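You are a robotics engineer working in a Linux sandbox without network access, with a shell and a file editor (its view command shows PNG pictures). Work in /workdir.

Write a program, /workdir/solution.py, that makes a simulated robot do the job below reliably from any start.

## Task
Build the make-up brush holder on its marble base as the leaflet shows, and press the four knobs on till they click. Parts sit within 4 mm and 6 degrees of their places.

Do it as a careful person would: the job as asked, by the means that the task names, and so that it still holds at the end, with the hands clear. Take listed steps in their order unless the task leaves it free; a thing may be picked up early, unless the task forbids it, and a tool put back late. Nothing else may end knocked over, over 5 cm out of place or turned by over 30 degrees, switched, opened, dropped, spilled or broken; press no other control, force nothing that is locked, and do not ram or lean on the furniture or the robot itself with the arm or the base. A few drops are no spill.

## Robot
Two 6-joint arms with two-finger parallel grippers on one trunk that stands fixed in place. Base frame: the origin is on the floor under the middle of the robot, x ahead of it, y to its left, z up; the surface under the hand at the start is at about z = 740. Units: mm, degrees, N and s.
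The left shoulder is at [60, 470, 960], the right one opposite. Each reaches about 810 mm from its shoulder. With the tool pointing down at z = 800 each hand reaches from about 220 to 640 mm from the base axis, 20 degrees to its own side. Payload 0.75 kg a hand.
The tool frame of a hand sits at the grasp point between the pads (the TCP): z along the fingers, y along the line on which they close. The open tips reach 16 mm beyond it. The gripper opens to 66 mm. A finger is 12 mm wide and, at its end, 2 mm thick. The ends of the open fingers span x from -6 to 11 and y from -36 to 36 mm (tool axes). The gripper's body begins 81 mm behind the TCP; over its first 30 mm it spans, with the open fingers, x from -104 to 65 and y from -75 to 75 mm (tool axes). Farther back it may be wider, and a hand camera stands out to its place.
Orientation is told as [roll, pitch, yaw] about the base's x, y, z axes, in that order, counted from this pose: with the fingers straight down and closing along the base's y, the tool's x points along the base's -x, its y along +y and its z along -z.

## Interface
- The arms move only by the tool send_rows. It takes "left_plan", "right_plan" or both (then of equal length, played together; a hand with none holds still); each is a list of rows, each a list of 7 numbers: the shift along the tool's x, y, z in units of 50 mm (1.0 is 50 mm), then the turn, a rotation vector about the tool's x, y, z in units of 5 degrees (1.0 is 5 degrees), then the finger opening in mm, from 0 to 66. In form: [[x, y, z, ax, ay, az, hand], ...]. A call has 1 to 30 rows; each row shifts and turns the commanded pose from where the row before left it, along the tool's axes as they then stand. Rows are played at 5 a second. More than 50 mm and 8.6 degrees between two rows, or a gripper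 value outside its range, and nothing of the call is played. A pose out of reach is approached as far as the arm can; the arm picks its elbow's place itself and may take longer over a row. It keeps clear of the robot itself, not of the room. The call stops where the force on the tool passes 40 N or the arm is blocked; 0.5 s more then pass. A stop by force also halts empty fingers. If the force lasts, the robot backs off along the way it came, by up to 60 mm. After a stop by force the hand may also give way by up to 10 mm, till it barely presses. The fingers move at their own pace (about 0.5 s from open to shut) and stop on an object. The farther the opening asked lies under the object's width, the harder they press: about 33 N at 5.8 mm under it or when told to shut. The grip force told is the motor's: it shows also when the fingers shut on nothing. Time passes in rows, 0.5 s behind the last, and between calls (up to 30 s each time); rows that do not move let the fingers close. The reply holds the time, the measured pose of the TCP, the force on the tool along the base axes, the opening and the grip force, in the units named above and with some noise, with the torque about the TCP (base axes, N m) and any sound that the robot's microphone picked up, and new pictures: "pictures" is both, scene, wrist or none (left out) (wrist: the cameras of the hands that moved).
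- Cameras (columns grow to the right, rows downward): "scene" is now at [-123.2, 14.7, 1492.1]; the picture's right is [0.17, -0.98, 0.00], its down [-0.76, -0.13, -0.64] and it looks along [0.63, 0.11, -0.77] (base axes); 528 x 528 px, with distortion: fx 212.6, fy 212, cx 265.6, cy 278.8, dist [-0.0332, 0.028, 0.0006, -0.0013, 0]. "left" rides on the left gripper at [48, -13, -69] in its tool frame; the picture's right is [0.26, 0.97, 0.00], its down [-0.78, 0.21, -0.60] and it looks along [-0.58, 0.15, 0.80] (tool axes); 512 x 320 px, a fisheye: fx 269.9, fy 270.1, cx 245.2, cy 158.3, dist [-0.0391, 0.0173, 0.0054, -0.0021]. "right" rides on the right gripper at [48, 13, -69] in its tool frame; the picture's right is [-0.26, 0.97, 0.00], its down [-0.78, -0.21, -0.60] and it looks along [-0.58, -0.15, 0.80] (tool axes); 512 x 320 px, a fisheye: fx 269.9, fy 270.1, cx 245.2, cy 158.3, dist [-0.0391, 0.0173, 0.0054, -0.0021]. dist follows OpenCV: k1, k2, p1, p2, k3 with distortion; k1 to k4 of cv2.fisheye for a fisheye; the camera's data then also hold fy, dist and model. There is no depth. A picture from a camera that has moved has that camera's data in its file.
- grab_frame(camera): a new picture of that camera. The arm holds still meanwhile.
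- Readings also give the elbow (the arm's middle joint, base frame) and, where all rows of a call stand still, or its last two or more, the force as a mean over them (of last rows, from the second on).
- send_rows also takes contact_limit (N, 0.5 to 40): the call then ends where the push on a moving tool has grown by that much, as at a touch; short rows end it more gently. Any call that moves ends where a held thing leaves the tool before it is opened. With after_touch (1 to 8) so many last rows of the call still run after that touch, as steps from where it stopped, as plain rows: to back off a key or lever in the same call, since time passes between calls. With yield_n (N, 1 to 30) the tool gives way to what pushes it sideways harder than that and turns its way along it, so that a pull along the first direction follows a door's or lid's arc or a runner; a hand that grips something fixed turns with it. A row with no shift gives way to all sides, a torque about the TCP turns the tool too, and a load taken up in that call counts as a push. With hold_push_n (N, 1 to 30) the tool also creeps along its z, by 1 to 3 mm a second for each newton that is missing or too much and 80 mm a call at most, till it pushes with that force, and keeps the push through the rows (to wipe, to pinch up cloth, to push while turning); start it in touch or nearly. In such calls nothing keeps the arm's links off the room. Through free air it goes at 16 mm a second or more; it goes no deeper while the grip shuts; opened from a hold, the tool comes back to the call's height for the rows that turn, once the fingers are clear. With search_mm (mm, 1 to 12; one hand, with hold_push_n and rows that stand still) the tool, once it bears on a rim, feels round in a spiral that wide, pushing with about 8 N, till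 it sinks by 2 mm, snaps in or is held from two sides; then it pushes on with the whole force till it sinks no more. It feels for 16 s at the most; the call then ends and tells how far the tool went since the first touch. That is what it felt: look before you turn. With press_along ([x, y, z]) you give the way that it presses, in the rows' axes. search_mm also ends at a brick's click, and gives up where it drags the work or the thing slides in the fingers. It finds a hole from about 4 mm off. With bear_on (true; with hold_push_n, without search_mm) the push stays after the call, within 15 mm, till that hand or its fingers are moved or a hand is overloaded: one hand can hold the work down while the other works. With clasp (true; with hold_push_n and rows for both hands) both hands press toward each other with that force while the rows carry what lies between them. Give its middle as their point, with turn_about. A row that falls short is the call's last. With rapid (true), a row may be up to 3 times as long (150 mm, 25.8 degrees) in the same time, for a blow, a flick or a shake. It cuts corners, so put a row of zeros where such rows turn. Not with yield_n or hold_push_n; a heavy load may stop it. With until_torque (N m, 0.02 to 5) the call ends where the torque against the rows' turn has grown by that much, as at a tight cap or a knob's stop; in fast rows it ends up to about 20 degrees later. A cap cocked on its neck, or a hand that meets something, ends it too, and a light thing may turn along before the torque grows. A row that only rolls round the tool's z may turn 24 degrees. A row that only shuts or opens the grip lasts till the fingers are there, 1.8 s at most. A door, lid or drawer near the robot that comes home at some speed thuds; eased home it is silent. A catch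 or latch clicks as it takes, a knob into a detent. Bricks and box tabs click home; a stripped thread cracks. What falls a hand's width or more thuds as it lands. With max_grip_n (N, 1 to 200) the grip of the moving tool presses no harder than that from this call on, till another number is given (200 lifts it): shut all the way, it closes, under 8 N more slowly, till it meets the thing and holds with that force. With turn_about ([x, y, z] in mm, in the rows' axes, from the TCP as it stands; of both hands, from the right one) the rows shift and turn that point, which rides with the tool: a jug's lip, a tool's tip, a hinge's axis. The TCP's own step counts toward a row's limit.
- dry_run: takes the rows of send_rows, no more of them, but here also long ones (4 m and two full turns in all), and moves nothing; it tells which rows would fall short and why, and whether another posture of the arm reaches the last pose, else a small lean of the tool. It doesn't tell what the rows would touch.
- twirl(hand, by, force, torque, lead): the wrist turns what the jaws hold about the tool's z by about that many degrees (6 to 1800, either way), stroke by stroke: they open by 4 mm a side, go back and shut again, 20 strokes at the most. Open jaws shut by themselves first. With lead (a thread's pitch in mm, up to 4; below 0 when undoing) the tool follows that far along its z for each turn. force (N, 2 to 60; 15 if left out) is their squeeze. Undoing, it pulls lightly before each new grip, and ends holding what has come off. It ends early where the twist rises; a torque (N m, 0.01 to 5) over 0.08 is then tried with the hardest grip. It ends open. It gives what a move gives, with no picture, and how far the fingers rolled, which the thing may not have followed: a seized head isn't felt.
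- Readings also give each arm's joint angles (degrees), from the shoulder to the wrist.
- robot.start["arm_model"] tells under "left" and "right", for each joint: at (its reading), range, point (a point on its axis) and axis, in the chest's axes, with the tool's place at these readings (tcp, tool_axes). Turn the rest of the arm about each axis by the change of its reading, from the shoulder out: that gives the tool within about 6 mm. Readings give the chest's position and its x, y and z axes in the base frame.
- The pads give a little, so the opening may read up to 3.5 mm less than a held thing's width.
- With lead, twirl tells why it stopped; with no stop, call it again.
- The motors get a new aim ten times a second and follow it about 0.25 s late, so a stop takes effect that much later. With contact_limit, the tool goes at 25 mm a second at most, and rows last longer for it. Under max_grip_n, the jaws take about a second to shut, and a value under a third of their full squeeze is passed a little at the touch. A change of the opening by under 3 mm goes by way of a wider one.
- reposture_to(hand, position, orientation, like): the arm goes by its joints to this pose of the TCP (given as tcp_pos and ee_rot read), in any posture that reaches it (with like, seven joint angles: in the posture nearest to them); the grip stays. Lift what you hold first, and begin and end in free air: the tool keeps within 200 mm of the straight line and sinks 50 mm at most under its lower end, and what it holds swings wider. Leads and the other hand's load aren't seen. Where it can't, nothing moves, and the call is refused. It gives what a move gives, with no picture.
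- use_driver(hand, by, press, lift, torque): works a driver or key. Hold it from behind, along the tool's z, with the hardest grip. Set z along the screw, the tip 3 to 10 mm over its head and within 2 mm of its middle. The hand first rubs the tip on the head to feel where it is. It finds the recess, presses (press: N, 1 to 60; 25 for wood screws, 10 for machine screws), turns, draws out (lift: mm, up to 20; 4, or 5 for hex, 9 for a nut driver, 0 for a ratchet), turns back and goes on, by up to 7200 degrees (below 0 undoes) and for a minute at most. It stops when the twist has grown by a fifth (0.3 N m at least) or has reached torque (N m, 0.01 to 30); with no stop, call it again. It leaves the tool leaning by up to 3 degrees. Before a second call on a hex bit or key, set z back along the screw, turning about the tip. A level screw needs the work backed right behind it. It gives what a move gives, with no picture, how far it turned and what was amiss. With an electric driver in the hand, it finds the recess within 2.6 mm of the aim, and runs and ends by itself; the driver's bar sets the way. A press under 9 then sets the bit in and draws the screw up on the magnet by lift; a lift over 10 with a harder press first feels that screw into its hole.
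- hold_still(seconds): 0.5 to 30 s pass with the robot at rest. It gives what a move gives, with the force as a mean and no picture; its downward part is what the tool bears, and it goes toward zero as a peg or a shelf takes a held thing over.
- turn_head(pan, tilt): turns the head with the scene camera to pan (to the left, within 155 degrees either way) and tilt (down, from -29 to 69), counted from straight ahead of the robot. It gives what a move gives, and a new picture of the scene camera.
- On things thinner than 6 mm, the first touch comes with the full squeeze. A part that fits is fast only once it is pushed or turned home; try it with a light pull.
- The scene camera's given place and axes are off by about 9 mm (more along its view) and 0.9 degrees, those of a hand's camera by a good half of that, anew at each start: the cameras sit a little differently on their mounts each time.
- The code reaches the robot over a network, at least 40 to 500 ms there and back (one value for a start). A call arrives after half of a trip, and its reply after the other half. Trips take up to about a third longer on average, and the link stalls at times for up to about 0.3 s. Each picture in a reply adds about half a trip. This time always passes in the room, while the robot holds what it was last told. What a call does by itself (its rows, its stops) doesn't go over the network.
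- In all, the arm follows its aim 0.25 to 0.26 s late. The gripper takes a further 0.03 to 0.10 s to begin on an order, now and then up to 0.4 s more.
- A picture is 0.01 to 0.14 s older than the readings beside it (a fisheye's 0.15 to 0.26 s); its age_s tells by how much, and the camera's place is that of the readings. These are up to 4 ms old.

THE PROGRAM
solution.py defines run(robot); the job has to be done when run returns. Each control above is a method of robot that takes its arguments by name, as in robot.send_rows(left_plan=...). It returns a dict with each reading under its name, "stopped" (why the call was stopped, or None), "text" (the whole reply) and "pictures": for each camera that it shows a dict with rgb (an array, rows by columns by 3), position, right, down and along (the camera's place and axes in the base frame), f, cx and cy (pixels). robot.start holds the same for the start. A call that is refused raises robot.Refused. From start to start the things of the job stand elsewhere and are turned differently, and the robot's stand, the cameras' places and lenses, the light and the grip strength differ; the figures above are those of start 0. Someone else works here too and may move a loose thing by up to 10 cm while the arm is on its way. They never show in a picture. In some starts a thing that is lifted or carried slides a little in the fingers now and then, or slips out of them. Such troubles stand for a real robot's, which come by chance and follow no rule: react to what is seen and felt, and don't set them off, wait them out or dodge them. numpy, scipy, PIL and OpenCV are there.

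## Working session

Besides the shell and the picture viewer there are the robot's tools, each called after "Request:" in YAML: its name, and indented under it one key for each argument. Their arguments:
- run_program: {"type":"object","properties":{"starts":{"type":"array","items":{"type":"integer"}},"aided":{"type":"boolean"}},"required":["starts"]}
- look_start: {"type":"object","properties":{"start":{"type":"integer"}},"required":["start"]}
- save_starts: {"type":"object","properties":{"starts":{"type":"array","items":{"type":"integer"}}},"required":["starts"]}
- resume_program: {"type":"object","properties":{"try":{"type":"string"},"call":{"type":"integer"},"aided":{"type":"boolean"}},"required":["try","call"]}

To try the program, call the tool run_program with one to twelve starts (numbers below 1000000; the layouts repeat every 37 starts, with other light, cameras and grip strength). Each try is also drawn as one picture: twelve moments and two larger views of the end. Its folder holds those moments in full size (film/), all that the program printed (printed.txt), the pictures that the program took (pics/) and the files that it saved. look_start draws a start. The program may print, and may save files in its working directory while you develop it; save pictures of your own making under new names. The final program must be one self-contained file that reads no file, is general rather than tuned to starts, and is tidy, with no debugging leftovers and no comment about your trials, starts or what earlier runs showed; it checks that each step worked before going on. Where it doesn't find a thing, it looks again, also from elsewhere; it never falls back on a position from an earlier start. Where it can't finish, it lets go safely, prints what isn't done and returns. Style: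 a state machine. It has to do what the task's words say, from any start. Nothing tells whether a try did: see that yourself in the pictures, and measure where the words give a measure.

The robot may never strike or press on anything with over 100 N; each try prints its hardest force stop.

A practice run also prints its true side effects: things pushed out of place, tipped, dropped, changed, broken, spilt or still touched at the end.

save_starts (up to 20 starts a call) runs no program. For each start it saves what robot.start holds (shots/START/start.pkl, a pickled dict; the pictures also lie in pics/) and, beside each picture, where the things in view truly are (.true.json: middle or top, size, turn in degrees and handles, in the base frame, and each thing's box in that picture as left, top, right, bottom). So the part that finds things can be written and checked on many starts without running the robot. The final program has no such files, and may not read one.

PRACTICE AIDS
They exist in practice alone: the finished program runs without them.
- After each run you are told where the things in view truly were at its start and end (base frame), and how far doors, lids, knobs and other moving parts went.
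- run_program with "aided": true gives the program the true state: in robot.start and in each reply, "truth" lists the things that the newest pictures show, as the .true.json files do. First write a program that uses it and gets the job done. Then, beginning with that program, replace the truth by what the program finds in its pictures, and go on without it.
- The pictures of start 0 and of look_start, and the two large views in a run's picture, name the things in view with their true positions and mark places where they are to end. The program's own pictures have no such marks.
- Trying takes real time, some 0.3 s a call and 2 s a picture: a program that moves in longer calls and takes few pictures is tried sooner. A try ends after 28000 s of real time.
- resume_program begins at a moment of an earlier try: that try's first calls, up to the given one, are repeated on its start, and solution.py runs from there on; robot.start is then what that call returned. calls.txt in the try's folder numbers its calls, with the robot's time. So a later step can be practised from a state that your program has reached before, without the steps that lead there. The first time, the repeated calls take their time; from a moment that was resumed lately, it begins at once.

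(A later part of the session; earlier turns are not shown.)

Request:
run_program:
  starts: [19,56,93,130,167,204,241,278,315,352,389,426]
  aided: true

```text
start 19: the program ran to its end; ended at 511 s after 300 calls; force stops 0; side effects: bh upper is still touched; picture: runs/015_start19/film.png
truly, at the start (base frame, mm): marble base middle [320.0, 65.0, 748.0], turned 10.0 degrees; pink pane middle [455.0, 403.0, 795.0], turned -7.0 degrees; pink pane middle [451.0, 363.0, 795.0], turned -7.0 degrees; pink pane middle [446.0, 323.0, 795.0], turned -7.0 degrees; pink pane middle [441.0, 283.0, 795.0], turned -7.0 degrees; white divider middle [437.0, 244.0, 793.0], turned -7.0 degrees; teal divider middle [432.0, 204.0, 793.0], turned -7.0 degrees; grooved post middle [422.0, -75.0, 808.0], turned -75.0 degrees; grooved post middle [437.0, -130.0, 808.0], turned -75.0 degrees; grooved post middle [451.0, -184.0, 808.0], turned -75.0 degrees; grooved post middle [465.0, -238.0, 808.0], turned -75.0 degrees; top frame middle [333.0, -129.0, 764.0], turned -75.0 degrees; pearl knob middle [440.0, 39.0, 749.0], turned -118.0 degrees; pearl knob middle [317.0, -270.0, 758.0], turned -5.0 degrees; pearl knob middle [395.0, -46.0, 758.0], turned 177.0 degrees; pearl knob middle [517.0, -300.0, 749.0], turned 126.0 degrees
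truly, at the end (base frame, mm): marble base middle [320.0, 65.0, 748.0], turned 10.0 degrees; pink pane middle [455.0, 403.0, 795.0], turned -7.0 degrees; pink pane middle [451.0, 363.0, 795.0], turned -7.0 degrees; pink pane middle [446.0, 323.0, 795.0], turned -7.0 degrees; pink pane middle [441.0, 283.0, 795.0], turned -7.0 degrees; white divider middle [279.0, 61.0, 758.0], turned -78.0 degrees; teal divider middle [318.0, 65.0, 880.0], turned 10.0 degrees; grooved post middle [422.0, -75.0, 808.0], turned -75.0 degrees; grooved post middle [437.0, -130.0, 808.0], turned -75.0 degrees; grooved post middle [451.0, -184.0, 808.0], turned -75.0 degrees; grooved post middle [465.0, -238.0, 808.0], turned -75.0 degrees; top frame middle [333.0, -129.0, 764.0], turned -75.0 degrees; pearl knob middle [440.0, 39.0, 749.0], turned -118.0 degrees; pearl knob middle [317.0, -270.0, 758.0], turned -5.0 degrees; pearl knob middle [395.0, -46.0, 758.0], turned 177.0 degrees; pearl knob middle [517.0, -300.0, 749.0], turned 126.0 degrees

start 56: the program ran to its end; ended at 259 s after 161 calls; force stops 0; side effects: none; picture: runs/015_start56/film.png
truly, at the start (base frame, mm): marble base middle [320.0, 65.0, 748.0], turned 10.0 degrees; pink pane middle [455.0, 402.0, 795.0], turned -7.0 degrees; pink pane middle [451.0, 363.0, 795.0], turned -7.0 degrees; pink pane middle [446.0, 323.0, 795.0], turned -7.0 degrees; pink pane middle [441.0, 283.0, 795.0], turned -7.0 degrees; white divider middle [437.0, 244.0, 793.0], turned -7.0 degrees; teal divider middle [432.0, 204.0, 793.0], turned -7.0 degrees; grooved post middle [422.0, -76.0, 808.0], turned -75.0 degrees; grooved post middle [437.0, -130.0, 808.0], turned -75.0 degrees; grooved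 post middle [451.0, -184.0, 808.0], turned -75.0 degrees; grooved post middle [465.0, -238.0, 808.0], turned -75.0 degrees; top frame middle [333.0, -129.0, 764.0], turned -75.0 degrees; pearl knob middle [317.0, -270.0, 758.0], turned -5.0 degrees; pearl knob middle [395.0, -47.0, 758.0], turned 177.0 degrees; post board middle [374.0, -175.0, 751.0], turned -75.0 degrees; pane board middle [444.0, 302.0, 752.0], turned -97.0 degrees
truly, at the end (base frame, mm): marble base middle [320.0, 65.0, 748.0], turned 10.0 degrees; pink pane middle [363.0, 72.0, 799.0], turned -79.0 degrees; pink pane middle [451.0, 363.0, 795.0], turned -7.0 degrees; pink pane middle [446.0, 323.0, 795.0], turned -7.0 degrees; pink pane middle [441.0, 283.0, 795.0], turned -7.0 degrees; white divider middle [437.0, 244.0, 793.0], turned -7.0 degrees; teal divider middle [432.0, 204.0, 793.0], turned -7.0 degrees; grooved post middle [355.0, 116.0, 801.0], turned 10.0 degrees; grooved post middle [371.0, 29.0, 801.0], turned 100.0 degrees; grooved post middle [451.0, -184.0, 808.0], turned -75.0 degrees; grooved post middle [465.0, -238.0, 808.0], turned -75.0 degrees; top frame middle [333.0, -129.0, 764.0], turned -75.0 degrees; pearl knob middle [440.0, 39.0, 749.0], turned -118.0 degrees; pearl knob middle [317.0, -270.0, 758.0], turned -5.0 degrees; pearl knob middle [395.0, -47.0, 758.0], turned 177.0 degrees; pearl knob middle [517.0, -300.0, 749.0], turned 126.0 degrees

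start 93: the program ran to its end; ended at 326 s after 184 calls; force stops 0; side effects: none; picture: runs/015_start93/film.png
truly, at the start (base frame, mm): marble base middle [320.0, 65.0, 748.0], turned 10.0 degrees; pink pane middle [455.0, 403.0, 795.0], turned -7.0 degrees; pink pane middle [451.0, 363.0, 795.0], turned -7.0 degrees; pink pane middle [446.0, 323.0, 795.0], turned -7.0 degrees; pink pane middle [441.0, 283.0, 795.0], turned -7.0 degrees; white divider middle [437.0, 244.0, 793.0], turned -7.0 degrees; teal divider middle [432.0, 204.0, 793.0], turned -7.0 degrees; grooved post middle [422.0, -75.0, 808.0], turned -75.0 degrees; grooved post middle [437.0, -130.0, 808.0], turned -75.0 degrees; grooved post middle [451.0, -184.0, 808.0], turned -75.0 degrees; grooved post middle [465.0, -238.0, 808.0], turned -75.0 degrees; top frame middle [333.0, -129.0, 764.0], turned -75.0 degrees; pearl knob middle [440.0, 39.0, 749.0], turned -118.0 degrees; pearl knob middle [317.0, -270.0, 758.0], turned -5.0 degrees; pearl knob middle [395.0, -46.0, 758.0], turned 177.0 degrees; pearl knob middle [517.0, -300.0, 749.0], turned 126.0 degrees
truly, at the end (base frame, mm): marble base middle [320.0, 65.0, 748.0], turned 10.0 degrees; pink pane middle [363.0, 72.0, 799.0], turned -80.0 degrees; pink pane middle [451.0, 363.0, 795.0], turned -7.0 degrees; pink pane middle [446.0, 323.0, 795.0], turned -7.0 degrees; pink pane middle [441.0, 283.0, 795.0], turned -7.0 degrees; white divider middle [437.0, 244.0, 793.0], turned -7.0 degrees; teal divider middle [432.0, 204.0, 793.0], turned -7.0 degrees; grooved post middle [355.0, 116.0, 801.0], turned -80.0 degrees; grooved post middle [371.0, 29.0, 801.0], turned 100.0 degrees; grooved post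 middle [451.0, -184.0, 808.0], turned -75.0 degrees; grooved post middle [465.0, -238.0, 808.0], turned -75.0 degrees; top frame middle [333.0, -129.0, 764.0], turned -75.0 degrees; pearl knob middle [440.0, 39.0, 749.0], turned -118.0 degrees; pearl knob middle [317.0, -270.0, 758.0], turned -5.0 degrees; pearl knob middle [395.0, -46.0, 758.0], turned 177.0 degrees; pearl knob middle [517.0, -300.0, 749.0], turned 126.0 degrees

start 130: the program ran to its end; ended at 267 s after 177 calls; force stops 0; side effects: bh lower is still touched; picture: runs/015_start130/film.png
truly, at the start (base frame, mm): marble base middle [320.0, 65.0, 748.0], turned 10.0 degrees; pink pane middle [455.0, 402.0, 795.0], turned -7.0 degrees; pink pane middle [451.0, 363.0, 795.0], turned -7.0 degrees; pink pane middle [446.0, 323.0, 795.0], turned -7.0 degrees; pink pane middle [441.0, 283.0, 795.0], turned -7.0 degrees; white divider middle [437.0, 244.0, 793.0], turned -7.0 degrees; teal divider middle [432.0, 204.0, 793.0], turned -7.0 degrees; grooved post middle [422.0, -76.0, 808.0], turned -75.0 degrees; grooved post middle [437.0, -130.0, 808.0], turned -75.0 degrees; grooved post middle [451.0, -184.0, 808.0], turned -75.0 degrees; grooved post middle [465.0, -238.0, 808.0], turned -75.0 degrees; top frame middle [333.0, -129.0, 764.0], turned -75.0 degrees; pearl knob middle [440.0, 39.0, 749.0], turned -118.0 degrees; pearl knob middle [317.0, -270.0, 758.0], turned -5.0 degrees; pearl knob middle [395.0, -47.0, 758.0], turned 177.0 degrees; pearl knob middle [517.0, -300.0, 749.0], turned 126.0 degrees
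truly, at the end (base frame, mm): marble base middle [320.0, 65.0, 748.0], turned 10.0 degrees; pink pane middle [455.0, 402.0, 795.0], turned -7.0 degrees; pink pane middle [451.0, 363.0, 795.0], turned -7.0 degrees; pink pane middle [446.0, 323.0, 795.0], turned -7.0 degrees; pink pane middle [441.0, 283.0, 795.0], turned -7.0 degrees; white divider middle [321.0, 64.0, 806.0], turned -80.0 degrees; teal divider middle [432.0, 204.0, 793.0], turned -7.0 degrees; grooved post middle [422.0, -76.0, 808.0], turned -75.0 degrees; grooved post middle [437.0, -130.0, 808.0], turned -75.0 degrees; grooved post middle [451.0, -184.0, 808.0], turned -75.0 degrees; grooved post middle [465.0, -238.0, 808.0], turned -75.0 degrees; top frame middle [333.0, -129.0, 764.0], turned -75.0 degrees; pearl knob middle [440.0, 39.0, 749.0], turned -118.0 degrees; pearl knob middle [317.0, -270.0, 758.0], turned -5.0 degrees; pearl knob middle [395.0, -47.0, 758.0], turned 177.0 degrees; pearl knob middle [517.0, -300.0, 749.0], turned 126.0 degrees

start 167: the program ran to its end; ended at 453 s after 283 calls; force stops 1, the hardest at 40 N; side effects: bh knob1 is still touched; picture: runs/015_start167/film.png
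truly, at the start (base frame, mm): marble base middle [320.0, 65.0, 748.0], turned 10.0 degrees; pink pane middle [455.0, 402.0, 795.0], turned -7.0 degrees; pink pane middle [451.0, 363.0, 795.0], turned -7.0 degrees; pink pane middle [446.0, 323.0, 795.0], turned -7.0 degrees; pink pane middle [441.0, 283.0, 795.0], turned -7.0 degrees; white divider middle [437.0, 244.0, 793.0], turned -7.0 degrees; teal divider middle [432.0, 204.0, 793.0], turned -7.0 degrees; grooved post middle [422.0, -76.0, 808.0], turned -75.0 degrees; grooved post middle [437.0, -130.0, 808.0], turned -75.0 degrees; grooved post middle [451.0, -184.0, 808.0], turned -75.0 degrees; grooved post middle [465.0, -238.0, 808.0], turned -75.0 degrees; top frame middle [333.0, -129.0, 764.0], turned -75.0 degrees; pearl knob middle [440.0, 39.0, 749.0], turned -118.0 degrees; pearl knob middle [317.0, -270.0, 758.0], turned -5.0 degrees; pearl knob middle [395.0, -47.0, 758.0], turned 177.0 degrees; post board middle [374.0, -175.0, 751.0], turned -75.0 degrees
truly, at the end (base frame, mm): marble base middle [320.0, 64.0, 748.0], turned 10.0 degrees; pink pane middle [455.0, 402.0, 795.0], turned -7.0 degrees; pink pane middle [451.0, 363.0, 795.0], turned -7.0 degrees; pink pane middle [446.0, 323.0, 795.0], turned -7.0 degrees; pink pane middle [441.0, 283.0, 795.0], turned -7.0 degrees; white divider middle [437.0, 244.0, 793.0], turned -7.0 degrees; teal divider middle [432.0, 204.0, 793.0], turned -7.0 degrees; grooved post middle [355.0, 114.0, 801.0], turned 10.0 degrees; grooved post middle [269.0, 100.0, 801.0], turned 10.0 degrees; grooved post middle [371.0, 29.0, 801.0], turned 100.0 degrees; grooved post middle [278.0, 22.0, 765.0], turned 178.0 degrees; top frame middle [320.0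, 63.0, 844.0], turned -170.0 degrees; pearl knob middle [354.0, 112.0, 857.0], turned 9.0 degrees; pearl knob middle [396.0, -46.0, 758.0], turned 177.0 degrees; pearl knob middle [517.0, -300.0, 749.0], turned 126.0 degrees; pane board middle [444.0, 302.0, 752.0], turned -97.0 degrees

start 204: the program ran to its end; ended at 270 s after 181 calls; force stops 0; side effects: bh lower is still touched; picture: runs/015_start204/film.png
truly, at the start (base frame, mm): marble base middle [320.0, 65.0, 748.0], turned 10.0 degrees; pink pane middle [455.0, 403.0, 795.0], turned -7.0 degrees; pink pane middle [451.0, 363.0, 795.0], turned -7.0 degrees; pink pane middle [446.0, 323.0, 795.0], turned -7.0 degrees; pink pane middle [441.0, 283.0, 795.0], turned -7.0 degrees; white divider middle [437.0, 244.0, 793.0], turned -7.0 degrees; teal divider middle [432.0, 204.0, 793.0], turned -7.0 degrees; grooved post middle [422.0, -75.0, 808.0], turned -75.0 degrees; grooved post middle [437.0, -130.0, 808.0], turned -75.0 degrees; grooved post middle [451.0, -184.0, 808.0], turned -75.0 degrees; grooved post middle [465.0, -238.0, 808.0], turned -75.0 degrees; top frame middle [333.0, -129.0, 764.0], turned -75.0 degrees; pearl knob middle [440.0, 39.0, 749.0], turned -118.0 degrees; pearl knob middle [317.0, -270.0, 758.0], turned -5.0 degrees; pearl knob middle [395.0, -46.0, 758.0], turned 177.0 degrees; pearl knob middle [517.0, -300.0, 749.0], turned 126.0 degrees
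truly, at the end (base frame, mm): marble base middle [320.0, 65.0, 748.0], turned 10.0 degrees; pink pane middle [455.0, 403.0, 795.0], turned -7.0 degrees; pink pane middle [451.0, 363.0, 795.0], turned -7.0 degrees; pink pane middle [446.0, 323.0, 795.0], turned -7.0 degrees; pink pane middle [441.0, 283.0, 795.0], turned -7.0 degrees; white divider middle [321.0, 63.0, 806.0], turned -80.0 degrees; teal divider middle [432.0, 204.0, 793.0], turned -7.0 degrees; grooved post middle [422.0, -75.0, 808.0], turned -75.0 degrees; grooved post middle [437.0, -130.0, 808.0], turned -75.0 degrees; grooved post middle [451.0, -184.0, 808.0], turned -75.0 degrees; grooved post middle [465.0, -238.0, 808.0], turned -75.0 degrees; top frame middle [333.0, -129.0, 764.0], turned -75.0 degrees; pearl knob middle [440.0, 39.0, 749.0], turned -118.0 degrees; pearl knob middle [317.0, -270.0, 758.0], turned -5.0 degrees; pearl knob middle [395.0, -46.0, 758.0], turned 177.0 degrees; pearl knob middle [517.0, -300.0, 749.0], turned 126.0 degrees

start 241: the program ran to its end; ended at 455 s after 263 calls; force stops 1, the hardest at 40 N; side effects: bh knob1 is still touched; bh frame is still touched; picture: runs/015_start241/film.png
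truly, at the start (base frame, mm): marble base middle [320.0, 65.0, 748.0], turned 10.0 degrees; pink pane middle [455.0, 402.0, 795.0], turned -7.0 degrees; pink pane middle [451.0, 363.0, 795.0], turned -7.0 degrees; pink pane middle [446.0, 323.0, 795.0], turned -7.0 degrees; pink pane middle [441.0, 283.0, 795.0], turned -7.0 degrees; white divider middle [437.0, 244.0, 793.0], turned -7.0 degrees; teal divider middle [432.0, 204.0, 793.0], turned -7.0 degrees; grooved post middle [422.0, -76.0, 808.0], turned -75.0 degrees; grooved post middle [437.0, -130.0, 808.0], turned -75.0 degrees; grooved post middle [451.0, -184.0, 808.0], turned -75.0 degrees; grooved post middle [465.0, -238.0, 808.0], turned -75.0 degrees; top frame middle [333.0, -129.0, 764.0], turned -75.0 degrees; pearl knob middle [440.0, 39.0, 749.0], turned -118.0 degrees; pearl knob middle [317.0, -270.0, 758.0], turned -5.0 degrees; pearl knob middle [395.0, -47.0, 758.0], turned 177.0 degrees; post board middle [374.0, -175.0, 751.0], turned -75.0 degrees
truly, at the end (base frame, mm): marble base middle [320.0, 65.0, 748.0], turned 10.0 degrees; pink pane middle [455.0, 402.0, 795.0], turned -7.0 degrees; pink pane middle [451.0, 363.0, 795.0], turned -7.0 degrees; pink pane middle [446.0, 323.0, 795.0], turned -7.0 degrees; pink pane middle [441.0, 283.0, 795.0], turned -7.0 degrees; white divider middle [437.0, 244.0, 793.0], turned -7.0 degrees; teal divider middle [432.0, 204.0, 793.0], turned -7.0 degrees; grooved post middle [354.0, 114.0, 801.0], turned 10.0 degrees; grooved post middle [269.0, 98.0, 801.0], turned 10.0 degrees; grooved post middle [371.0, 28.0, 801.0], turned 100.0 degrees; grooved post middle [284.0, 12.0, 801.0], turned 100.0 degrees; top frame middle [320.0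, 62.0, 844.0], turned -169.0 degrees; pearl knob middle [353.0, 113.0, 857.0], turned -33.0 degrees; pearl knob middle [395.0, -47.0, 758.0], turned 177.0 degrees; pane board middle [444.0, 302.0, 752.0], turned -97.0 degrees; post board middle [374.0, -175.0, 751.0], turned -75.0 degrees

start 278: the program ran to its end; ended at 274 s after 178 calls; force stops 0; side effects: bh lower is still touched; picture: runs/015_start278/film.png
truly, at the start (base frame, mm): marble base middle [320.0, 65.0, 748.0], turned 10.0 degrees; pink pane middle [455.0, 402.0, 795.0], turned -7.0 degrees; pink pane middle [451.0, 363.0, 795.0], turned -7.0 degrees; pink pane middle [446.0, 323.0, 795.0], turned -7.0 degrees; pink pane middle [441.0, 283.0, 795.0], turned -7.0 degrees; white divider middle [437.0, 244.0, 793.0], turned -7.0 degrees; teal divider middle [432.0, 204.0, 793.0], turned -7.0 degrees; grooved post middle [422.0, -76.0, 808.0], turned -75.0 degrees; grooved post middle [437.0, -130.0, 808.0], turned -75.0 degrees; grooved post middle [451.0, -184.0, 808.0], turned -75.0 degrees; grooved post middle [465.0, -238.0, 808.0], turned -75.0 degrees; top frame middle [333.0, -129.0, 764.0], turned -75.0 degrees; pearl knob middle [440.0, 39.0, 749.0], turned -118.0 degrees; pearl knob middle [317.0, -270.0, 758.0], turned -5.0 degrees; pearl knob middle [395.0, -47.0, 758.0], turned 177.0 degrees; pane board middle [444.0, 302.0, 752.0], turned -97.0 degrees
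truly, at the end (base frame, mm): marble base middle [320.0, 65.0, 748.0], turned 10.0 degrees; pink pane middle [455.0, 402.0, 795.0], turned -7.0 degrees; pink pane middle [451.0, 363.0, 795.0], turned -7.0 degrees; pink pane middle [446.0, 323.0, 795.0], turned -7.0 degrees; pink pane middle [441.0, 283.0, 795.0], turned -7.0 degrees; white divider middle [321.0, 63.0, 803.0], turned -79.0 degrees; teal divider middle [432.0, 204.0, 793.0], turned -7.0 degrees; grooved post middle [422.0, -76.0, 808.0], turned -75.0 degrees; grooved post middle [437.0, -130.0, 808.0], turned -75.0 degrees; grooved post middle [451.0, -184.0, 808.0], turned -75.0 degrees; grooved post middle [465.0, -238.0, 808.0], turned -75.0 degrees; top frame middle [333.0, -129.0, 764.0], turned -75.0 degrees; pearl knob middle [440.0, 39.0, 749.0], turned -118.0 degrees; pearl knob middle [317.0, -270.0, 758.0], turned -5.0 degrees; pearl knob middle [395.0, -47.0, 758.0], turned 177.0 degrees; pearl knob middle [517.0, -300.0, 749.0], turned 126.0 degrees

start 315: the program ran to its end; ended at 228 s after 155 calls; force stops 0; side effects: none; picture: runs/015_start315/film.png
truly, at the start (base frame, mm): marble base middle [320.0, 65.0, 748.0], turned 10.0 degrees; pink pane middle [455.0, 402.0, 795.0], turned -7.0 degrees; pink pane middle [451.0, 363.0, 795.0], turned -7.0 degrees; pink pane middle [446.0, 323.0, 795.0], turned -7.0 degrees; pink pane middle [441.0, 283.0, 795.0], turned -7.0 degrees; white divider middle [437.0, 244.0, 793.0], turned -7.0 degrees; teal divider middle [432.0, 204.0, 793.0], turned -7.0 degrees; grooved post middle [422.0, -76.0, 808.0], turned -75.0 degrees; grooved post middle [437.0, -130.0, 808.0], turned -75.0 degrees; grooved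 post middle [451.0, -184.0, 808.0], turned -75.0 degrees; grooved post middle [465.0, -238.0, 808.0], turned -75.0 degrees; top frame middle [333.0, -129.0, 764.0], turned -75.0 degrees; pearl knob middle [440.0, 39.0, 749.0], turned -118.0 degrees; pearl knob middle [317.0, -270.0, 758.0], turned -5.0 degrees; pearl knob middle [395.0, -47.0, 758.0], turned 177.0 degrees; pearl knob middle [517.0, -300.0, 749.0], turned 126.0 degrees
truly, at the end (base frame, mm): marble base middle [314.0, 71.0, 748.0], turned 13.0 degrees; pink pane middle [331.0, 60.0, 758.0], turned 17.0 degrees; pink pane middle [451.0, 363.0, 795.0], turned -7.0 degrees; pink pane middle [446.0, 323.0, 795.0], turned -7.0 degrees; pink pane middle [441.0, 283.0, 795.0], turned -7.0 degrees; white divider middle [437.0, 244.0, 793.0], turned -7.0 degrees; teal divider middle [432.0, 204.0, 793.0], turned -7.0 degrees; grooved post middle [347.0, 124.0, 801.0], turned 13.0 degrees; grooved post middle [242.0, 155.0, 757.0], turned 103.0 degrees; grooved post middle [451.0, -184.0, 808.0], turned -75.0 degrees; grooved post middle [465.0, -238.0, 808.0], turned -75.0 degrees; top frame middle [333.0, -129.0, 764.0], turned -75.0 degrees; pearl knob middle [395.0, -47.0, 758.0], turned 177.0 degrees; pearl knob middle [517.0, -300.0, 749.0], turned 126.0 degrees; pane board middle [444.0, 302.0, 752.0], turned -97.0 degrees; post board middle [374.0, -175.0, 751.0], turned -75.0 degrees

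start 352: the program ran to its end; ended at 295 s after 163 calls; force stops 0; side effects: none; picture: runs/015_start352/film.png
truly, at the start (base frame, mm): marble base middle [320.0, 65.0, 748.0], turned 10.0 degrees; pink pane middle [455.0, 402.0, 795.0], turned -7.0 degrees; pink pane middle [451.0, 363.0, 795.0], turned -7.0 degrees; pink pane middle [446.0, 323.0, 795.0], turned -7.0 degrees; pink pane middle [441.0, 283.0, 795.0], turned -7.0 degrees; white divider middle [437.0, 244.0, 793.0], turned -7.0 degrees; teal divider middle [432.0, 204.0, 793.0], turned -7.0 degrees; grooved post middle [422.0, -76.0, 808.0], turned -75.0 degrees; grooved post middle [437.0, -130.0, 808.0], turned -75.0 degrees; grooved post middle [451.0, -184.0, 808.0], turned -75.0 degrees; grooved post middle [465.0, -238.0, 808.0], turned -75.0 degrees; top frame middle [333.0, -129.0, 764.0], turned -75.0 degrees; pearl knob middle [440.0, 39.0, 749.0], turned -118.0 degrees; pearl knob middle [317.0, -270.0, 758.0], turned -5.0 degrees; pearl knob middle [395.0, -47.0, 758.0], turned 177.0 degrees; pearl knob middle [517.0, -300.0, 749.0], turned 126.0 degrees
truly, at the end (base frame, mm): marble base middle [320.0, 65.0, 748.0], turned 10.0 degrees; pink pane middle [363.0, 72.0, 799.0], turned -80.0 degrees; pink pane middle [451.0, 363.0, 795.0], turned -7.0 degrees; pink pane middle [446.0, 323.0, 795.0], turned -7.0 degrees; pink pane middle [441.0, 283.0, 795.0], turned -7.0 degrees; white divider middle [437.0, 244.0, 793.0], turned -7.0 degrees; teal divider middle [432.0, 204.0, 793.0], turned -7.0 degrees; grooved post middle [355.0, 116.0, 801.0], turned 10.0 degrees; grooved post middle [371.0, 29.0, 801.0], turned 100.0 degrees; grooved post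 middle [451.0, -184.0, 808.0], turned -75.0 degrees; grooved post middle [465.0, -238.0, 808.0], turned -75.0 degrees; top frame middle [333.0, -129.0, 764.0], turned -75.0 degrees; pearl knob middle [440.0, 39.0, 749.0], turned -118.0 degrees; pearl knob middle [317.0, -270.0, 758.0], turned -5.0 degrees; pearl knob middle [395.0, -47.0, 758.0], turned 177.0 degrees; pearl knob middle [517.0, -300.0, 749.0], turned 126.0 degrees

start 389: the program ran to its end; ended at 330 s after 173 calls; force stops 0; side effects: bh lower is still touched; picture: runs/015_start389/film.png
truly, at the start (base frame, mm): marble base middle [320.0, 65.0, 748.0], turned 10.0 degrees; pink pane middle [455.0, 402.0, 795.0], turned -7.0 degrees; pink pane middle [451.0, 363.0, 795.0], turned -7.0 degrees; pink pane middle [446.0, 323.0, 795.0], turned -7.0 degrees; pink pane middle [441.0, 283.0, 795.0], turned -7.0 degrees; white divider middle [437.0, 244.0, 793.0], turned -7.0 degrees; teal divider middle [432.0, 204.0, 793.0], turned -7.0 degrees; grooved post middle [422.0, -76.0, 808.0], turned -75.0 degrees; grooved post middle [437.0, -130.0, 808.0], turned -75.0 degrees; grooved post middle [451.0, -184.0, 808.0], turned -75.0 degrees; grooved post middle [465.0, -238.0, 808.0], turned -75.0 degrees; top frame middle [333.0, -129.0, 764.0], turned -75.0 degrees; pearl knob middle [440.0, 39.0, 749.0], turned -118.0 degrees; pearl knob middle [317.0, -270.0, 758.0], turned -5.0 degrees; pearl knob middle [395.0, -47.0, 758.0], turned 177.0 degrees; pearl knob middle [517.0, -300.0, 749.0], turned 126.0 degrees
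truly, at the end (base frame, mm): marble base middle [320.0, 65.0, 748.0], turned 10.0 degrees; pink pane middle [455.0, 402.0, 795.0], turned -7.0 degrees; pink pane middle [451.0, 363.0, 795.0], turned -7.0 degrees; pink pane middle [446.0, 323.0, 795.0], turned -7.0 degrees; pink pane middle [441.0, 283.0, 795.0], turned -7.0 degrees; white divider middle [321.0, 64.0, 806.0], turned -79.0 degrees; teal divider middle [432.0, 204.0, 793.0], turned -7.0 degrees; grooved post middle [422.0, -76.0, 808.0], turned -75.0 degrees; grooved post middle [437.0, -130.0, 808.0], turned -75.0 degrees; grooved post middle [451.0, -184.0, 808.0], turned -75.0 degrees; grooved post middle [465.0, -238.0, 808.0], turned -75.0 degrees; top frame middle [333.0, -129.0, 764.0], turned -75.0 degrees; pearl knob middle [440.0, 39.0, 749.0], turned -118.0 degrees; pearl knob middle [317.0, -270.0, 758.0], turned -5.0 degrees; pearl knob middle [395.0, -47.0, 758.0], turned 177.0 degrees; pearl knob middle [517.0, -300.0, 749.0], turned 126.0 degrees

start 426: the program ran to its end; ended at 320 s after 179 calls; force stops 0; side effects: none; picture: runs/015_start426/film.png
truly, at the start (base frame, mm): marble base middle [320.0, 65.0, 748.0], turned 10.0 degrees; pink pane middle [455.0, 402.0, 795.0], turned -7.0 degrees; pink pane middle [451.0, 363.0, 795.0], turned -7.0 degrees; pink pane middle [446.0, 323.0, 795.0], turned -7.0 degrees; pink pane middle [441.0, 283.0, 795.0], turned -7.0 degrees; white divider middle [437.0, 244.0, 793.0], turned -7.0 degrees; teal divider middle [432.0, 204.0, 793.0], turned -7.0 degrees; grooved post middle [422.0, -76.0, 808.0], turned -75.0 degrees; grooved post middle [437.0, -130.0, 808.0], turned -75.0 degrees; grooved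 post middle [451.0, -184.0, 808.0], turned -75.0 degrees; grooved post middle [465.0, -238.0, 808.0], turned -75.0 degrees; top frame middle [333.0, -129.0, 764.0], turned -75.0 degrees; pearl knob middle [440.0, 39.0, 749.0], turned -118.0 degrees; pearl knob middle [317.0, -270.0, 758.0], turned -5.0 degrees; pearl knob middle [395.0, -47.0, 758.0], turned 177.0 degrees; pearl knob middle [517.0, -300.0, 749.0], turned 126.0 degrees
truly, at the end (base frame, mm): marble base middle [320.0, 65.0, 748.0], turned 10.0 degrees; pink pane middle [312.0, 107.0, 799.0], turned 10.0 degrees; pink pane middle [451.0, 363.0, 795.0], turned -7.0 degrees; pink pane middle [446.0, 323.0, 795.0], turned -7.0 degrees; pink pane middle [441.0, 283.0, 795.0], turned -7.0 degrees; white divider middle [437.0, 244.0, 793.0], turned -7.0 degrees; teal divider middle [432.0, 204.0, 793.0], turned -7.0 degrees; grooved post middle [355.0, 115.0, 801.0], turned 11.0 degrees; grooved post middle [269.0, 100.0, 801.0], turned 10.0 degrees; grooved post middle [451.0, -184.0, 808.0], turned -75.0 degrees; grooved post middle [465.0, -238.0, 808.0], turned -75.0 degrees; top frame middle [333.0, -129.0, 764.0], turned -75.0 degrees; pearl knob middle [440.0, 39.0, 749.0], turned -118.0 degrees; pearl knob middle [317.0, -270.0, 758.0], turned -5.0 degrees; pearl knob middle [395.0, -47.0, 758.0], turned 177.0 degrees; pearl knob middle [517.0, -300.0, 749.0], turned 126.0 degrees
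```

```bash
cd /workdir/runs; for d in 015*; do echo "## $d"; grep -E "^(variant|RES|LEFT|force|.*Error|.*Trouble|  dry)" $d/log.txt | cut -c1-150 | tr '\n' '|'; echo; done
```

```text
## 015_start130
variant 0|RES white divider 0 hang 4.3 5.9|RES white divider 1 hang 4.4 5.4|RES white divider 2 miss 7.1|RES white divider 3 hang 4.0 5.1|RES white divider 0 hang 3.3 3.5|RES white divider 1 hang 3.2 3.8|RES white divider 2 miss 7.9|RES white divider 3 hang 4.2 5.1|RES white divider 0 hang 4.0 5.0|RES white divider 1 hang 3.6 4.7|RES white divider 2 miss 7.3|RES white divider 3 hang 3.1 4.0|RES white divider 0 hang 4.5 5.7|RES white divider 1 hang 4.0 5.1|    raise Trouble('drill')|<run_path>.Trouble: drill|
## 015_start167
variant 11|RES post 0 OK|LEFT post [ 0.8 -1.2  0.   0.1 -0.  -1.1]|RES post 0 miss|RES post 0 miss|RES post 0 miss|RES post 0 OK|LEFT post [-0.  -0.4  0.5 -0.6 -0.1 -0.3]|RES post 0 OK|LEFT post [ 0.3 -0.1  1.1 -0.1 -0.  -0.6]|RES post 0 miss|RES post 0 hang|RES post 0 hang|RES post 0 OK|LEFT post [-2.   3.2 -2.8  0.1  0.2  0.2]|RES top frame 0 OK 1.2|RES top frame 0 OK 1.4|LEFT top frame [ 0.2 -0.4  0.8 -0.2  0.   0.2]|RES knob 0 OK 2.7|force 3 [-5.7 -7.8 11.1] [] {}|force 6 [-7.7 -9.2 13.8] [] {}|force 9 [ 8.9 15.8 21.9] [] {}|force 12 [-10.  -12.1  22.7] [] {}|force 16 [-6.3 -4.3 28.3] [] {}|    raise Trouble(f"the {self.side} arm was stopped: {reply['stopped']}")|<run_path>.Trouble: the right arm was stopped: stopped in row 4 (right hand): the force on the tool passed its limit at 40 N (the readings are from af|
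## 015_start19
variant 1|RES white divider 1 hang 5.2 8.2|RES white divider 2 miss 7.1|RES white divider 3 hang 5.3 8.9|RES white divider 0 hang 4.2 8.2|RES white divider 1 hang 3.6 4.5|RES white divider 2 hang 1.9 2.4|RES white divider 3 OK|RES white divider 0 OK|LEFT white divider [-0.3 -0.8 -0.  -0.4  0.1  0.4]|RES teal divider 1 miss3|RES teal divider 2 miss3|RES teal divider 3 miss3|RES teal divider 0 miss3|RES teal divider 1 miss3|RES teal divider 2 miss3|RES teal divider 3 miss3|RES teal divider 0 miss3|RES teal divider 1 miss3|RES teal divider 2 miss3|    raise Trouble('drill')|<run_path>.Trouble: drill|
## 015_start204
variant 4|RES white divider 0 hang 4.6 4.5|RES white divider 1 hang 3.9 4.3|RES white divider 2 hang 3.6 4.2|RES white divider 3 hang 3.8 3.9|RES white divider 0 hang 3.7 3.5|RES white divider 1 hang 3.5 3.6|RES white divider 2 miss 7.6|RES white divider 3 hang 4.6 3.9|RES white divider 0 hang 4.5 4.2|RES white divider 1 hang 4.3 4.2|RES white divider 2 hang 3.9 3.8|RES white divider 3 hang 4.2 3.8|RES white divider 0 hang 4.6 4.2|RES white divider 1 hang 4.4 4.1|    raise Trouble('drill')|<run_path>.Trouble: drill|
## 015_start241
variant 10|RES post 0 miss|RES post 0 miss|RES post 0 OK|LEFT post [-0.  -0.7  0.7  0.2  0.   0.3]|RES post 0 OK|LEFT post [-0.1  0.8  0.9  0.4 -0.2 -0.7]|RES post 0 OK|LEFT post [ 0.   0.3  0.8 -0.2 -0.  -0.7]|RES post 0 OK|LEFT post [-0.2  0.6  0.8  0.2  0.4  0.1]|RES top frame 0 OK 1.6|RES top frame 0 miss|RES top frame 0 miss|RES top frame 0 miss|RES top frame 0 OK 1.3|LEFT top frame [-0.4 -0.5  1.3 -0.1  0.1  0. ]|RES knob 0 OK 2.2|force 3 [ 8.8 11.4 13.7] [] {}|force 6 [ 2.4  5.  14.8] [] {}|force 9 [-6.6 -5.7 20.2] [] {}|force 12 [ 1.2  6.4 25.3] [] {}|force 16 [-7.5 -7.5 28.6] [] {}|    raise Trouble(f"the {self.side}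 arm was stopped: {reply['stopped']}")|<run_path>.Trouble: the right arm was stopped: stopped in row 6 (right hand): the force on the tool passed its limit at 40 N (the readings are from af|
## 015_start278
variant 2|RES white divider 2 hang 4.3 5.2|RES white divider 3 hang 4.1 4.5|RES white divider 0 hang 4.5 5.6|RES white divider 1 hang 4.8 5.5|RES white divider 2 hang 4.7 5.8|RES white divider 3 hang 4.5 5.8|RES white divider 0 hang 4.3 5.6|RES white divider 1 hang 4.7 5.9|RES white divider 2 hang 4.8 5.8|RES white divider 3 hang 5.2 6.8|RES white divider 0 hang 5.5 7.3|RES white divider 1 hang 5.3 6.7|RES white divider 2 hang 5.8 7.5|RES white divider 3 hang 5.9 7.5|    raise Trouble('drill')|<run_path>.Trouble: drill|
## 015_start315
variant 6|RES post 0 OK|LEFT post [ 0.3  0.4  0.6  0.7 -0.1 -0.8]|RES post 0 OK|LEFT post [-0.1  0.4  0.5  0.2 -1.  -0.8]|RES pink pane 2 OK 0|RES pink pane 3 OK 0|RES pink pane 0 hang|RES pink pane 1 OK 0|LEFT pink pane [ 1.2 -0.1  1.1 -0.  -0.1 -0.3]|
## 015_start352
variant 5|RES post 0 miss|RES post 0 OK|LEFT post [-0.1 -0.9  0.2  0.3 -0.  -0.4]|RES post 0 OK|LEFT post [ 0.5 -0.1  0.5  0.1 -0.   0. ]|RES pink pane 1 miss1 81.5|RES pink pane 2 OK 0|RES pink pane 3 OK 0|RES pink pane 0 OK 0|LEFT pink pane [ 0.9  0.8 -0.6  0.1  0.4  0.3]|
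## 015_start389
variant 3|RES white divider 3 miss 7.9|RES white divider 0 miss 8.2|RES white divider 1 hang 4.4 5.8|RES white divider 2 hang 4.2 4.0|RES white divider 3 hang 3.5 4.2|RES white divider 0 hang 3.5 4.2|RES white divider 1 hang 3.3 3.9|RES white divider 2 hang 3.3 4.1|RES white divider 3 hang 3.3 3.6|RES white divider 0 hang 4.0 3.9|RES white divider 1 miss 6.7|RES white divider 2 miss 7.6|RES white divider 3 hang 4.3 6.1|RES white divider 0 hang 3.4 4.4|    raise Trouble('drill')|<run_path>.Trouble: drill|
## 015_start426
variant 8|RES post 0 miss|RES post 0 miss|RES post 0 miss|RES post 0 miss|RES post 0 OK|LEFT post [ 0.6 -0.9  0.9 -0.2 -0.2  0. ]|RES post 0 OK|LEFT post [ 0.3  0.8  0.8  0.3 -0.2 -0. ]|RES pink pane 0 OK 0|RES pink pane 1 OK 0|RES pink pane 2 miss1 81.6|RES pink pane 3 OK 0|LEFT pink pane [ 0.5 -0.8  0.7 -0.  -0.8 -0.2]|
## 015_start56
variant 7|RES post 0 OK|LEFT post [-0.2 -0.3  0.4  0.3  0.2  0.1]|RES post 0 OK|LEFT post [ 0.7 -0.5  1.1 -0.1 -0.2 -0.6]|RES pink pane 3 OK 0|RES pink pane 0 OK 0|RES pink pane 1 OK 0|RES pink pane 2 OK 0|LEFT pink pane [ 0.1  0.1  0.  -0.   0.2  0.4]|
## 015_start93
variant 9|RES post 0 OK|LEFT post [-0.6 -0.   0.4 -0.1  0.4 -0.4]|RES post 0 OK|LEFT post [-0.6  0.4  0.7 -0.   0.3 -0.8]|RES pink pane 1 OK 0|RES pink pane 2 OK 0|RES pink pane 3 OK 0|RES pink pane 0 miss1 81.6|RES pink pane 1 OK 0|LEFT pink pane [ 2.6 -0.1  0.1  0.1 -0.5  0. ]|
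```

```bash
cd /workdir/runs; python - <<'E'
import pickle,glob,re
for d in sorted(glob.glob('015*')):
    L=pickle.load(open(d+'/log.pkl','rb'));o=[]
    for i,l in enumerate(L):
        r=l['reply']
        x=[x[:70] for x in r['text'].split('\n') if not re.match(r'(t:|left|right|chest|head|truth|stops so)',x) and x.strip()]
        ks=[k for k in r if not re.match(r'(t$|left|right|chest|head|text|stopped|truth|stops)',k)]
        if x or ks:o.append((r['t'],x,[(k,r[k]) for k in ks]))
        for h in('left','right'):
            if l['args'].get(h+'_plan',[[1]*7])[-1][6]==0 and r[h+'_gripper_force']<15:o.append((r['t'],'loose',r[h+'_width']))
    print(d,o[:6])
E
tail -32 015_start241/log.txt | cut -c1-170
```

```text
015_start130 []
015_start167 [(439.0, ['heard: snap'], [('heard', 'snap')]), (452.8, ['heard: pop', 'stopped in row 4 (right hand): the force on the tool passed its limit '], [('heard', 'pop')])]
015_start19 []
015_start204 []
015_start241 [(439.6, ['heard: snap'], [('heard', 'snap')]), (455.1, ['stopped in row 6 (right hand): the force on the tool passed its limit '], [])]
015_start278 []
015_start315 []
015_start352 []
015_start389 []
015_start426 []
015_start56 []
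015_start93 []
   see 59 r marbl FAIL -1.0 0.00/0; knob ok 0.9 0.55/5; post ok 1.5 0.59/1 0.63/20;
[242 423s] look [-6.4 -0.2 21.  -0.7 -1.1  0.4] [0.88 0.82 0.33] [   0.6   -0.4 -100.2   -0.    -0.2   40.4] [  -5.5  -61.4   -4.7   -0.1    0.3 -140.1]
width 17.0
[246 427s] hover [ 0.7  0.2 14.9 -0.  -0.1 -0.1]
   see 60 l marbl ok 1.2 0.88/30; knob FAIL -1.0 0.00/2; post ok 0.7 0.74/15 0.69/32;
   see 61 r marbl FAIL -1.0 0.00/0; knob ok 0.3 0.49/5; post ok 1.0 0.74/1 0.68/22;
[248 430s] look [ 0.7  0.1 16.  -0.1 -0.2  0. ] [0.84 0.78 0.3 ] [   0.6   -0.4 -100.2   -0.1   -0.4   40.4] [  -5.4  -61.5   -4.7    0.1    0.3 -140.1]
[253 436s] hover [-0.7 -0.1 14.5  0.   0.   0.2]
[254 438s] press [-0.  -0.7  4.3  0.  -0.   0.4]
[255 440s] press [-0.1  1.3  3.   0.5  0.3  0. ]
   see 62 l marbl ok 0.4 0.87/30; knob FAIL -1.0 0.00/2; post ok 1.9 0.72/14 0.68/27;
   see 63 r marbl FAIL -1.0 0.00/0; knob ok 0.4 0.55/5; post ok 3.3 0.00/0 0.72/21;
[257 442s] look [ 0.2  0.6  2.2 -0.1 -0.3 -0. ] [0.9  0.83 0.3 ] [   0.6   -0.3 -100.2   -0.6   -0.2   40.3] [  -5.3  -61.3   -4.7   -0.5    0.1 -140.2]
RES knob 0 OK 2.2
[258 444s] press [ 1.2  1.2  1.8  0.5 -0.8  0.2]
force 3 [ 8.8 11.4 13.7] [] {}
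[259 445s] press [ 0.4 -0.3  1.9  0.5 -1.8  0.8]
force 6 [ 2.4  5.  14.8] [] {}
[260 447s] press [ 2.  -1.3  1.6  0.5 -3.5  1.5]
force 9 [-6.6 -5.7 20.2] [] {}
[261 450s] press [ 3.  -2.6  1.2  0.6 -5.4  2.5]
force 12 [ 1.2  6.4 25.3] [] {}
[262 453s] press [ 3.7 -3.8  0.8  0.4 -7.1  3. ]
force 16 [-7.5 -7.5 28.6] [] {}
~~~~^^^^^^^^^^^^^^^^^^^^^^^^^^^^^^^^^^^^^^^^^^^^^^^
  File "solution.py", line 811, in play
    self.send(self.rows_for(angles, push))
    ~~~~~~~~~^^^^^^^^^^^^^^^^^^^^^^^^^^^^^
  File "solution.py", line 791, in send
    raise Trouble(f"the {self.side} arm was stopped: {reply['stopped']}")
<run_path>.Trouble: the right arm was stopped: stopped in row 6 (right hand): the force on the tool passed its limit at 40 N (the readings are from after the stop); the c
```

```bash
cd /workdir/runs; grep -n -B22 -A3 "RES white divider 2 hang 1.9" 015_start19/log.txt | cut -c1-150; grep -n -B28 "LEFT post \[-2" 015_start167/log.txt | cut -c1-150
```

```text
54-   see 19 l marbl ok 1.2 0.84/29; white FAIL 1.5 0.12/7;
55-[66 96s] look [ 4.6 -0.3 15.9 -0.2 -3.  -0.3] [1.31 0.54 0.84]
56-[67 97s] hover [ 3.5 -0.6 13.8 -7.8 -4.   0.2]
57-[68 98s] press [ 3.1 -1.5 10.8 -7.9 -4.1 -0.2]
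58-[69 100s] press [ 2.8  0.4  6.9 -8.  -4.  -0.1]
59-[71 107s] press [-0.5  1.2  6.1  0.2 -0.6  0.3]
60-[72 109s] press [ 1.7  1.7  4.2  0.2 -0.6  0.3]
61-   see 20 r marbl ok 0.6 0.88/45; white FAIL 0.6 0.23/6;
62-   see 21 l marbl ok 0.5 0.83/28; white FAIL 1.3 0.13/4;
63-[74 111s] look [ 1.9  1.6  4.1  0.2 -0.6  0.2] [2.34 0.62 1.36]
64-RES white divider 1 hang 3.6 4.5
65-[75 112s] press [ 0.9  0.6 14.5  0.2 -0.6  0.3]
66-   see 22 r marbl ok 0.4 0.89/43; white ok 1.4 0.46/11;
67-   see 23 l marbl ok 0.9 0.83/29; white FAIL 3.0 0.29/6;
68-[77 114s] look [ 1.1  1.2 13.3  0.3  0.1  0.3] [1.38 0.58 0.99]
69-[80 116s] hover [ 3.   0.4 12.9 -0.  -4.2  0.1]
70-[81 120s] trace [ 3.3 -1.   7.3 -0.  -4.1  0.2]
71-[82 124s] press [-1.1 -0.4  2.1 -0.4  0.   0.2]
72-[83 125s] press [ 0.2  0.7  2.1 -0.  -0.3  0.2]
73-   see 24 r marbl ok 0.5 0.87/44; white FAIL 0.9 0.26/6;
74-   see 25 l marbl ok 0.3 0.81/28; white FAIL 0.7 0.07/6;
75-[85 126s] look [ 0.4  0.5  2.1 -0.  -0.4  0.2] [2.4  0.66 1.46]
76:RES white divider 2 hang 1.9 2.4
77-[86 128s] press [ 1.9  0.6 16.1 -0.  -0.4  0.1]
78-   see 26 r marbl ok 0.3 0.89/43; white ok 1.9 0.46/11;
79-   see 27 l marbl ok 0.8 0.83/30; white FAIL 2.8 0.26/7;
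99-[160 264s] hover [-4.1 -3.3 15.3 -6.   6.2 -0. ]
100-[161 266s] press [-0.1 -0.6 11.7 -6.3  6.1  0.2]
101-[162 267s] press [ 3.2  0.4 10.8 -6.1  6.1  0.3]
102-[163 269s] press [ 4.   1.7 10.  -4.5  3.8  0.7]
103-[164 272s] press [14.   0.8  7.1 -1.2 -1.8  0.6]
104-RES post 0 hang
105-[165 274s] press [ 7.6  2.4  8.6 -0.5 -0.7  0.4]
106-   see 32 l marbl ok 0.4 0.85/37; post FAIL 1.0 0.21/4;
107-   see 33 r marbl ok 0.8 0.75/26; post FAIL 1.3 0.13/14;
108-[167 276s] look [ 7.8  2.   9.5 -0.6 -0.7  0.5] [1.91 0.34 1.1 ]
109-[172 281s] hover [-0.8 -2.8 11.9 -5.7 -5.5 -0.2]
110-[173 282s] press [-0.5 -2.3 11.3 -5.8 -5.6 -0.2]
111-[174 284s] press [-2.7 -0.4 11.2 -6.2 -6.2 -0.3]
112-[175 286s] press [-0.9 -0.7 10.5 -4.6 -4.4  0.2]
113-[176 289s] press [ 6.7 -1.5  7.1 -1.  -1.3  0. ]
114-RES post 0 hang
115-[177 291s] press [ 4.3 -1.2 15.3 -1.1 -0.8  0. ]
116-   see 34 l marbl ok 0.6 0.87/36; post FAIL 0.9 0.23/6;
117-   see 35 r marbl ok 0.7 0.79/26; post FAIL 2.1 0.16/16;
118-[179 293s] look [ 4.6 -1.9 16.3 -1.2 -0.8 -0.1] [2.69 0.44 1.49]
119-[183 297s] hover [ 2.5 -3.2 16.3 -6.  -5.9 -0. ]
120-[184 299s] press [ 2.4 -0.5 12.1 -5.9 -6.  -0.2]
121-[185 301s] press [-1.5  3.2  8.4 -5.9 -6.   0.3]
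122-[186 303s] press [-0.8  2.8  5.8 -4.1 -3.9  0.2]
123-[187 306s] press [-1.7  3.1 -2.6  0.1  0.2  0.2]
124-RES post 0 OK
125-   see 36 l marbl ok 0.6 0.80/37; post FAIL 0.4 0.08/11;
126-   see 37 r marbl ok 0.8 0.81/32; post FAIL 4.0 0.28/19;
127:LEFT post [-2.   3.2 -2.8  0.1  0.2  0.2]
```

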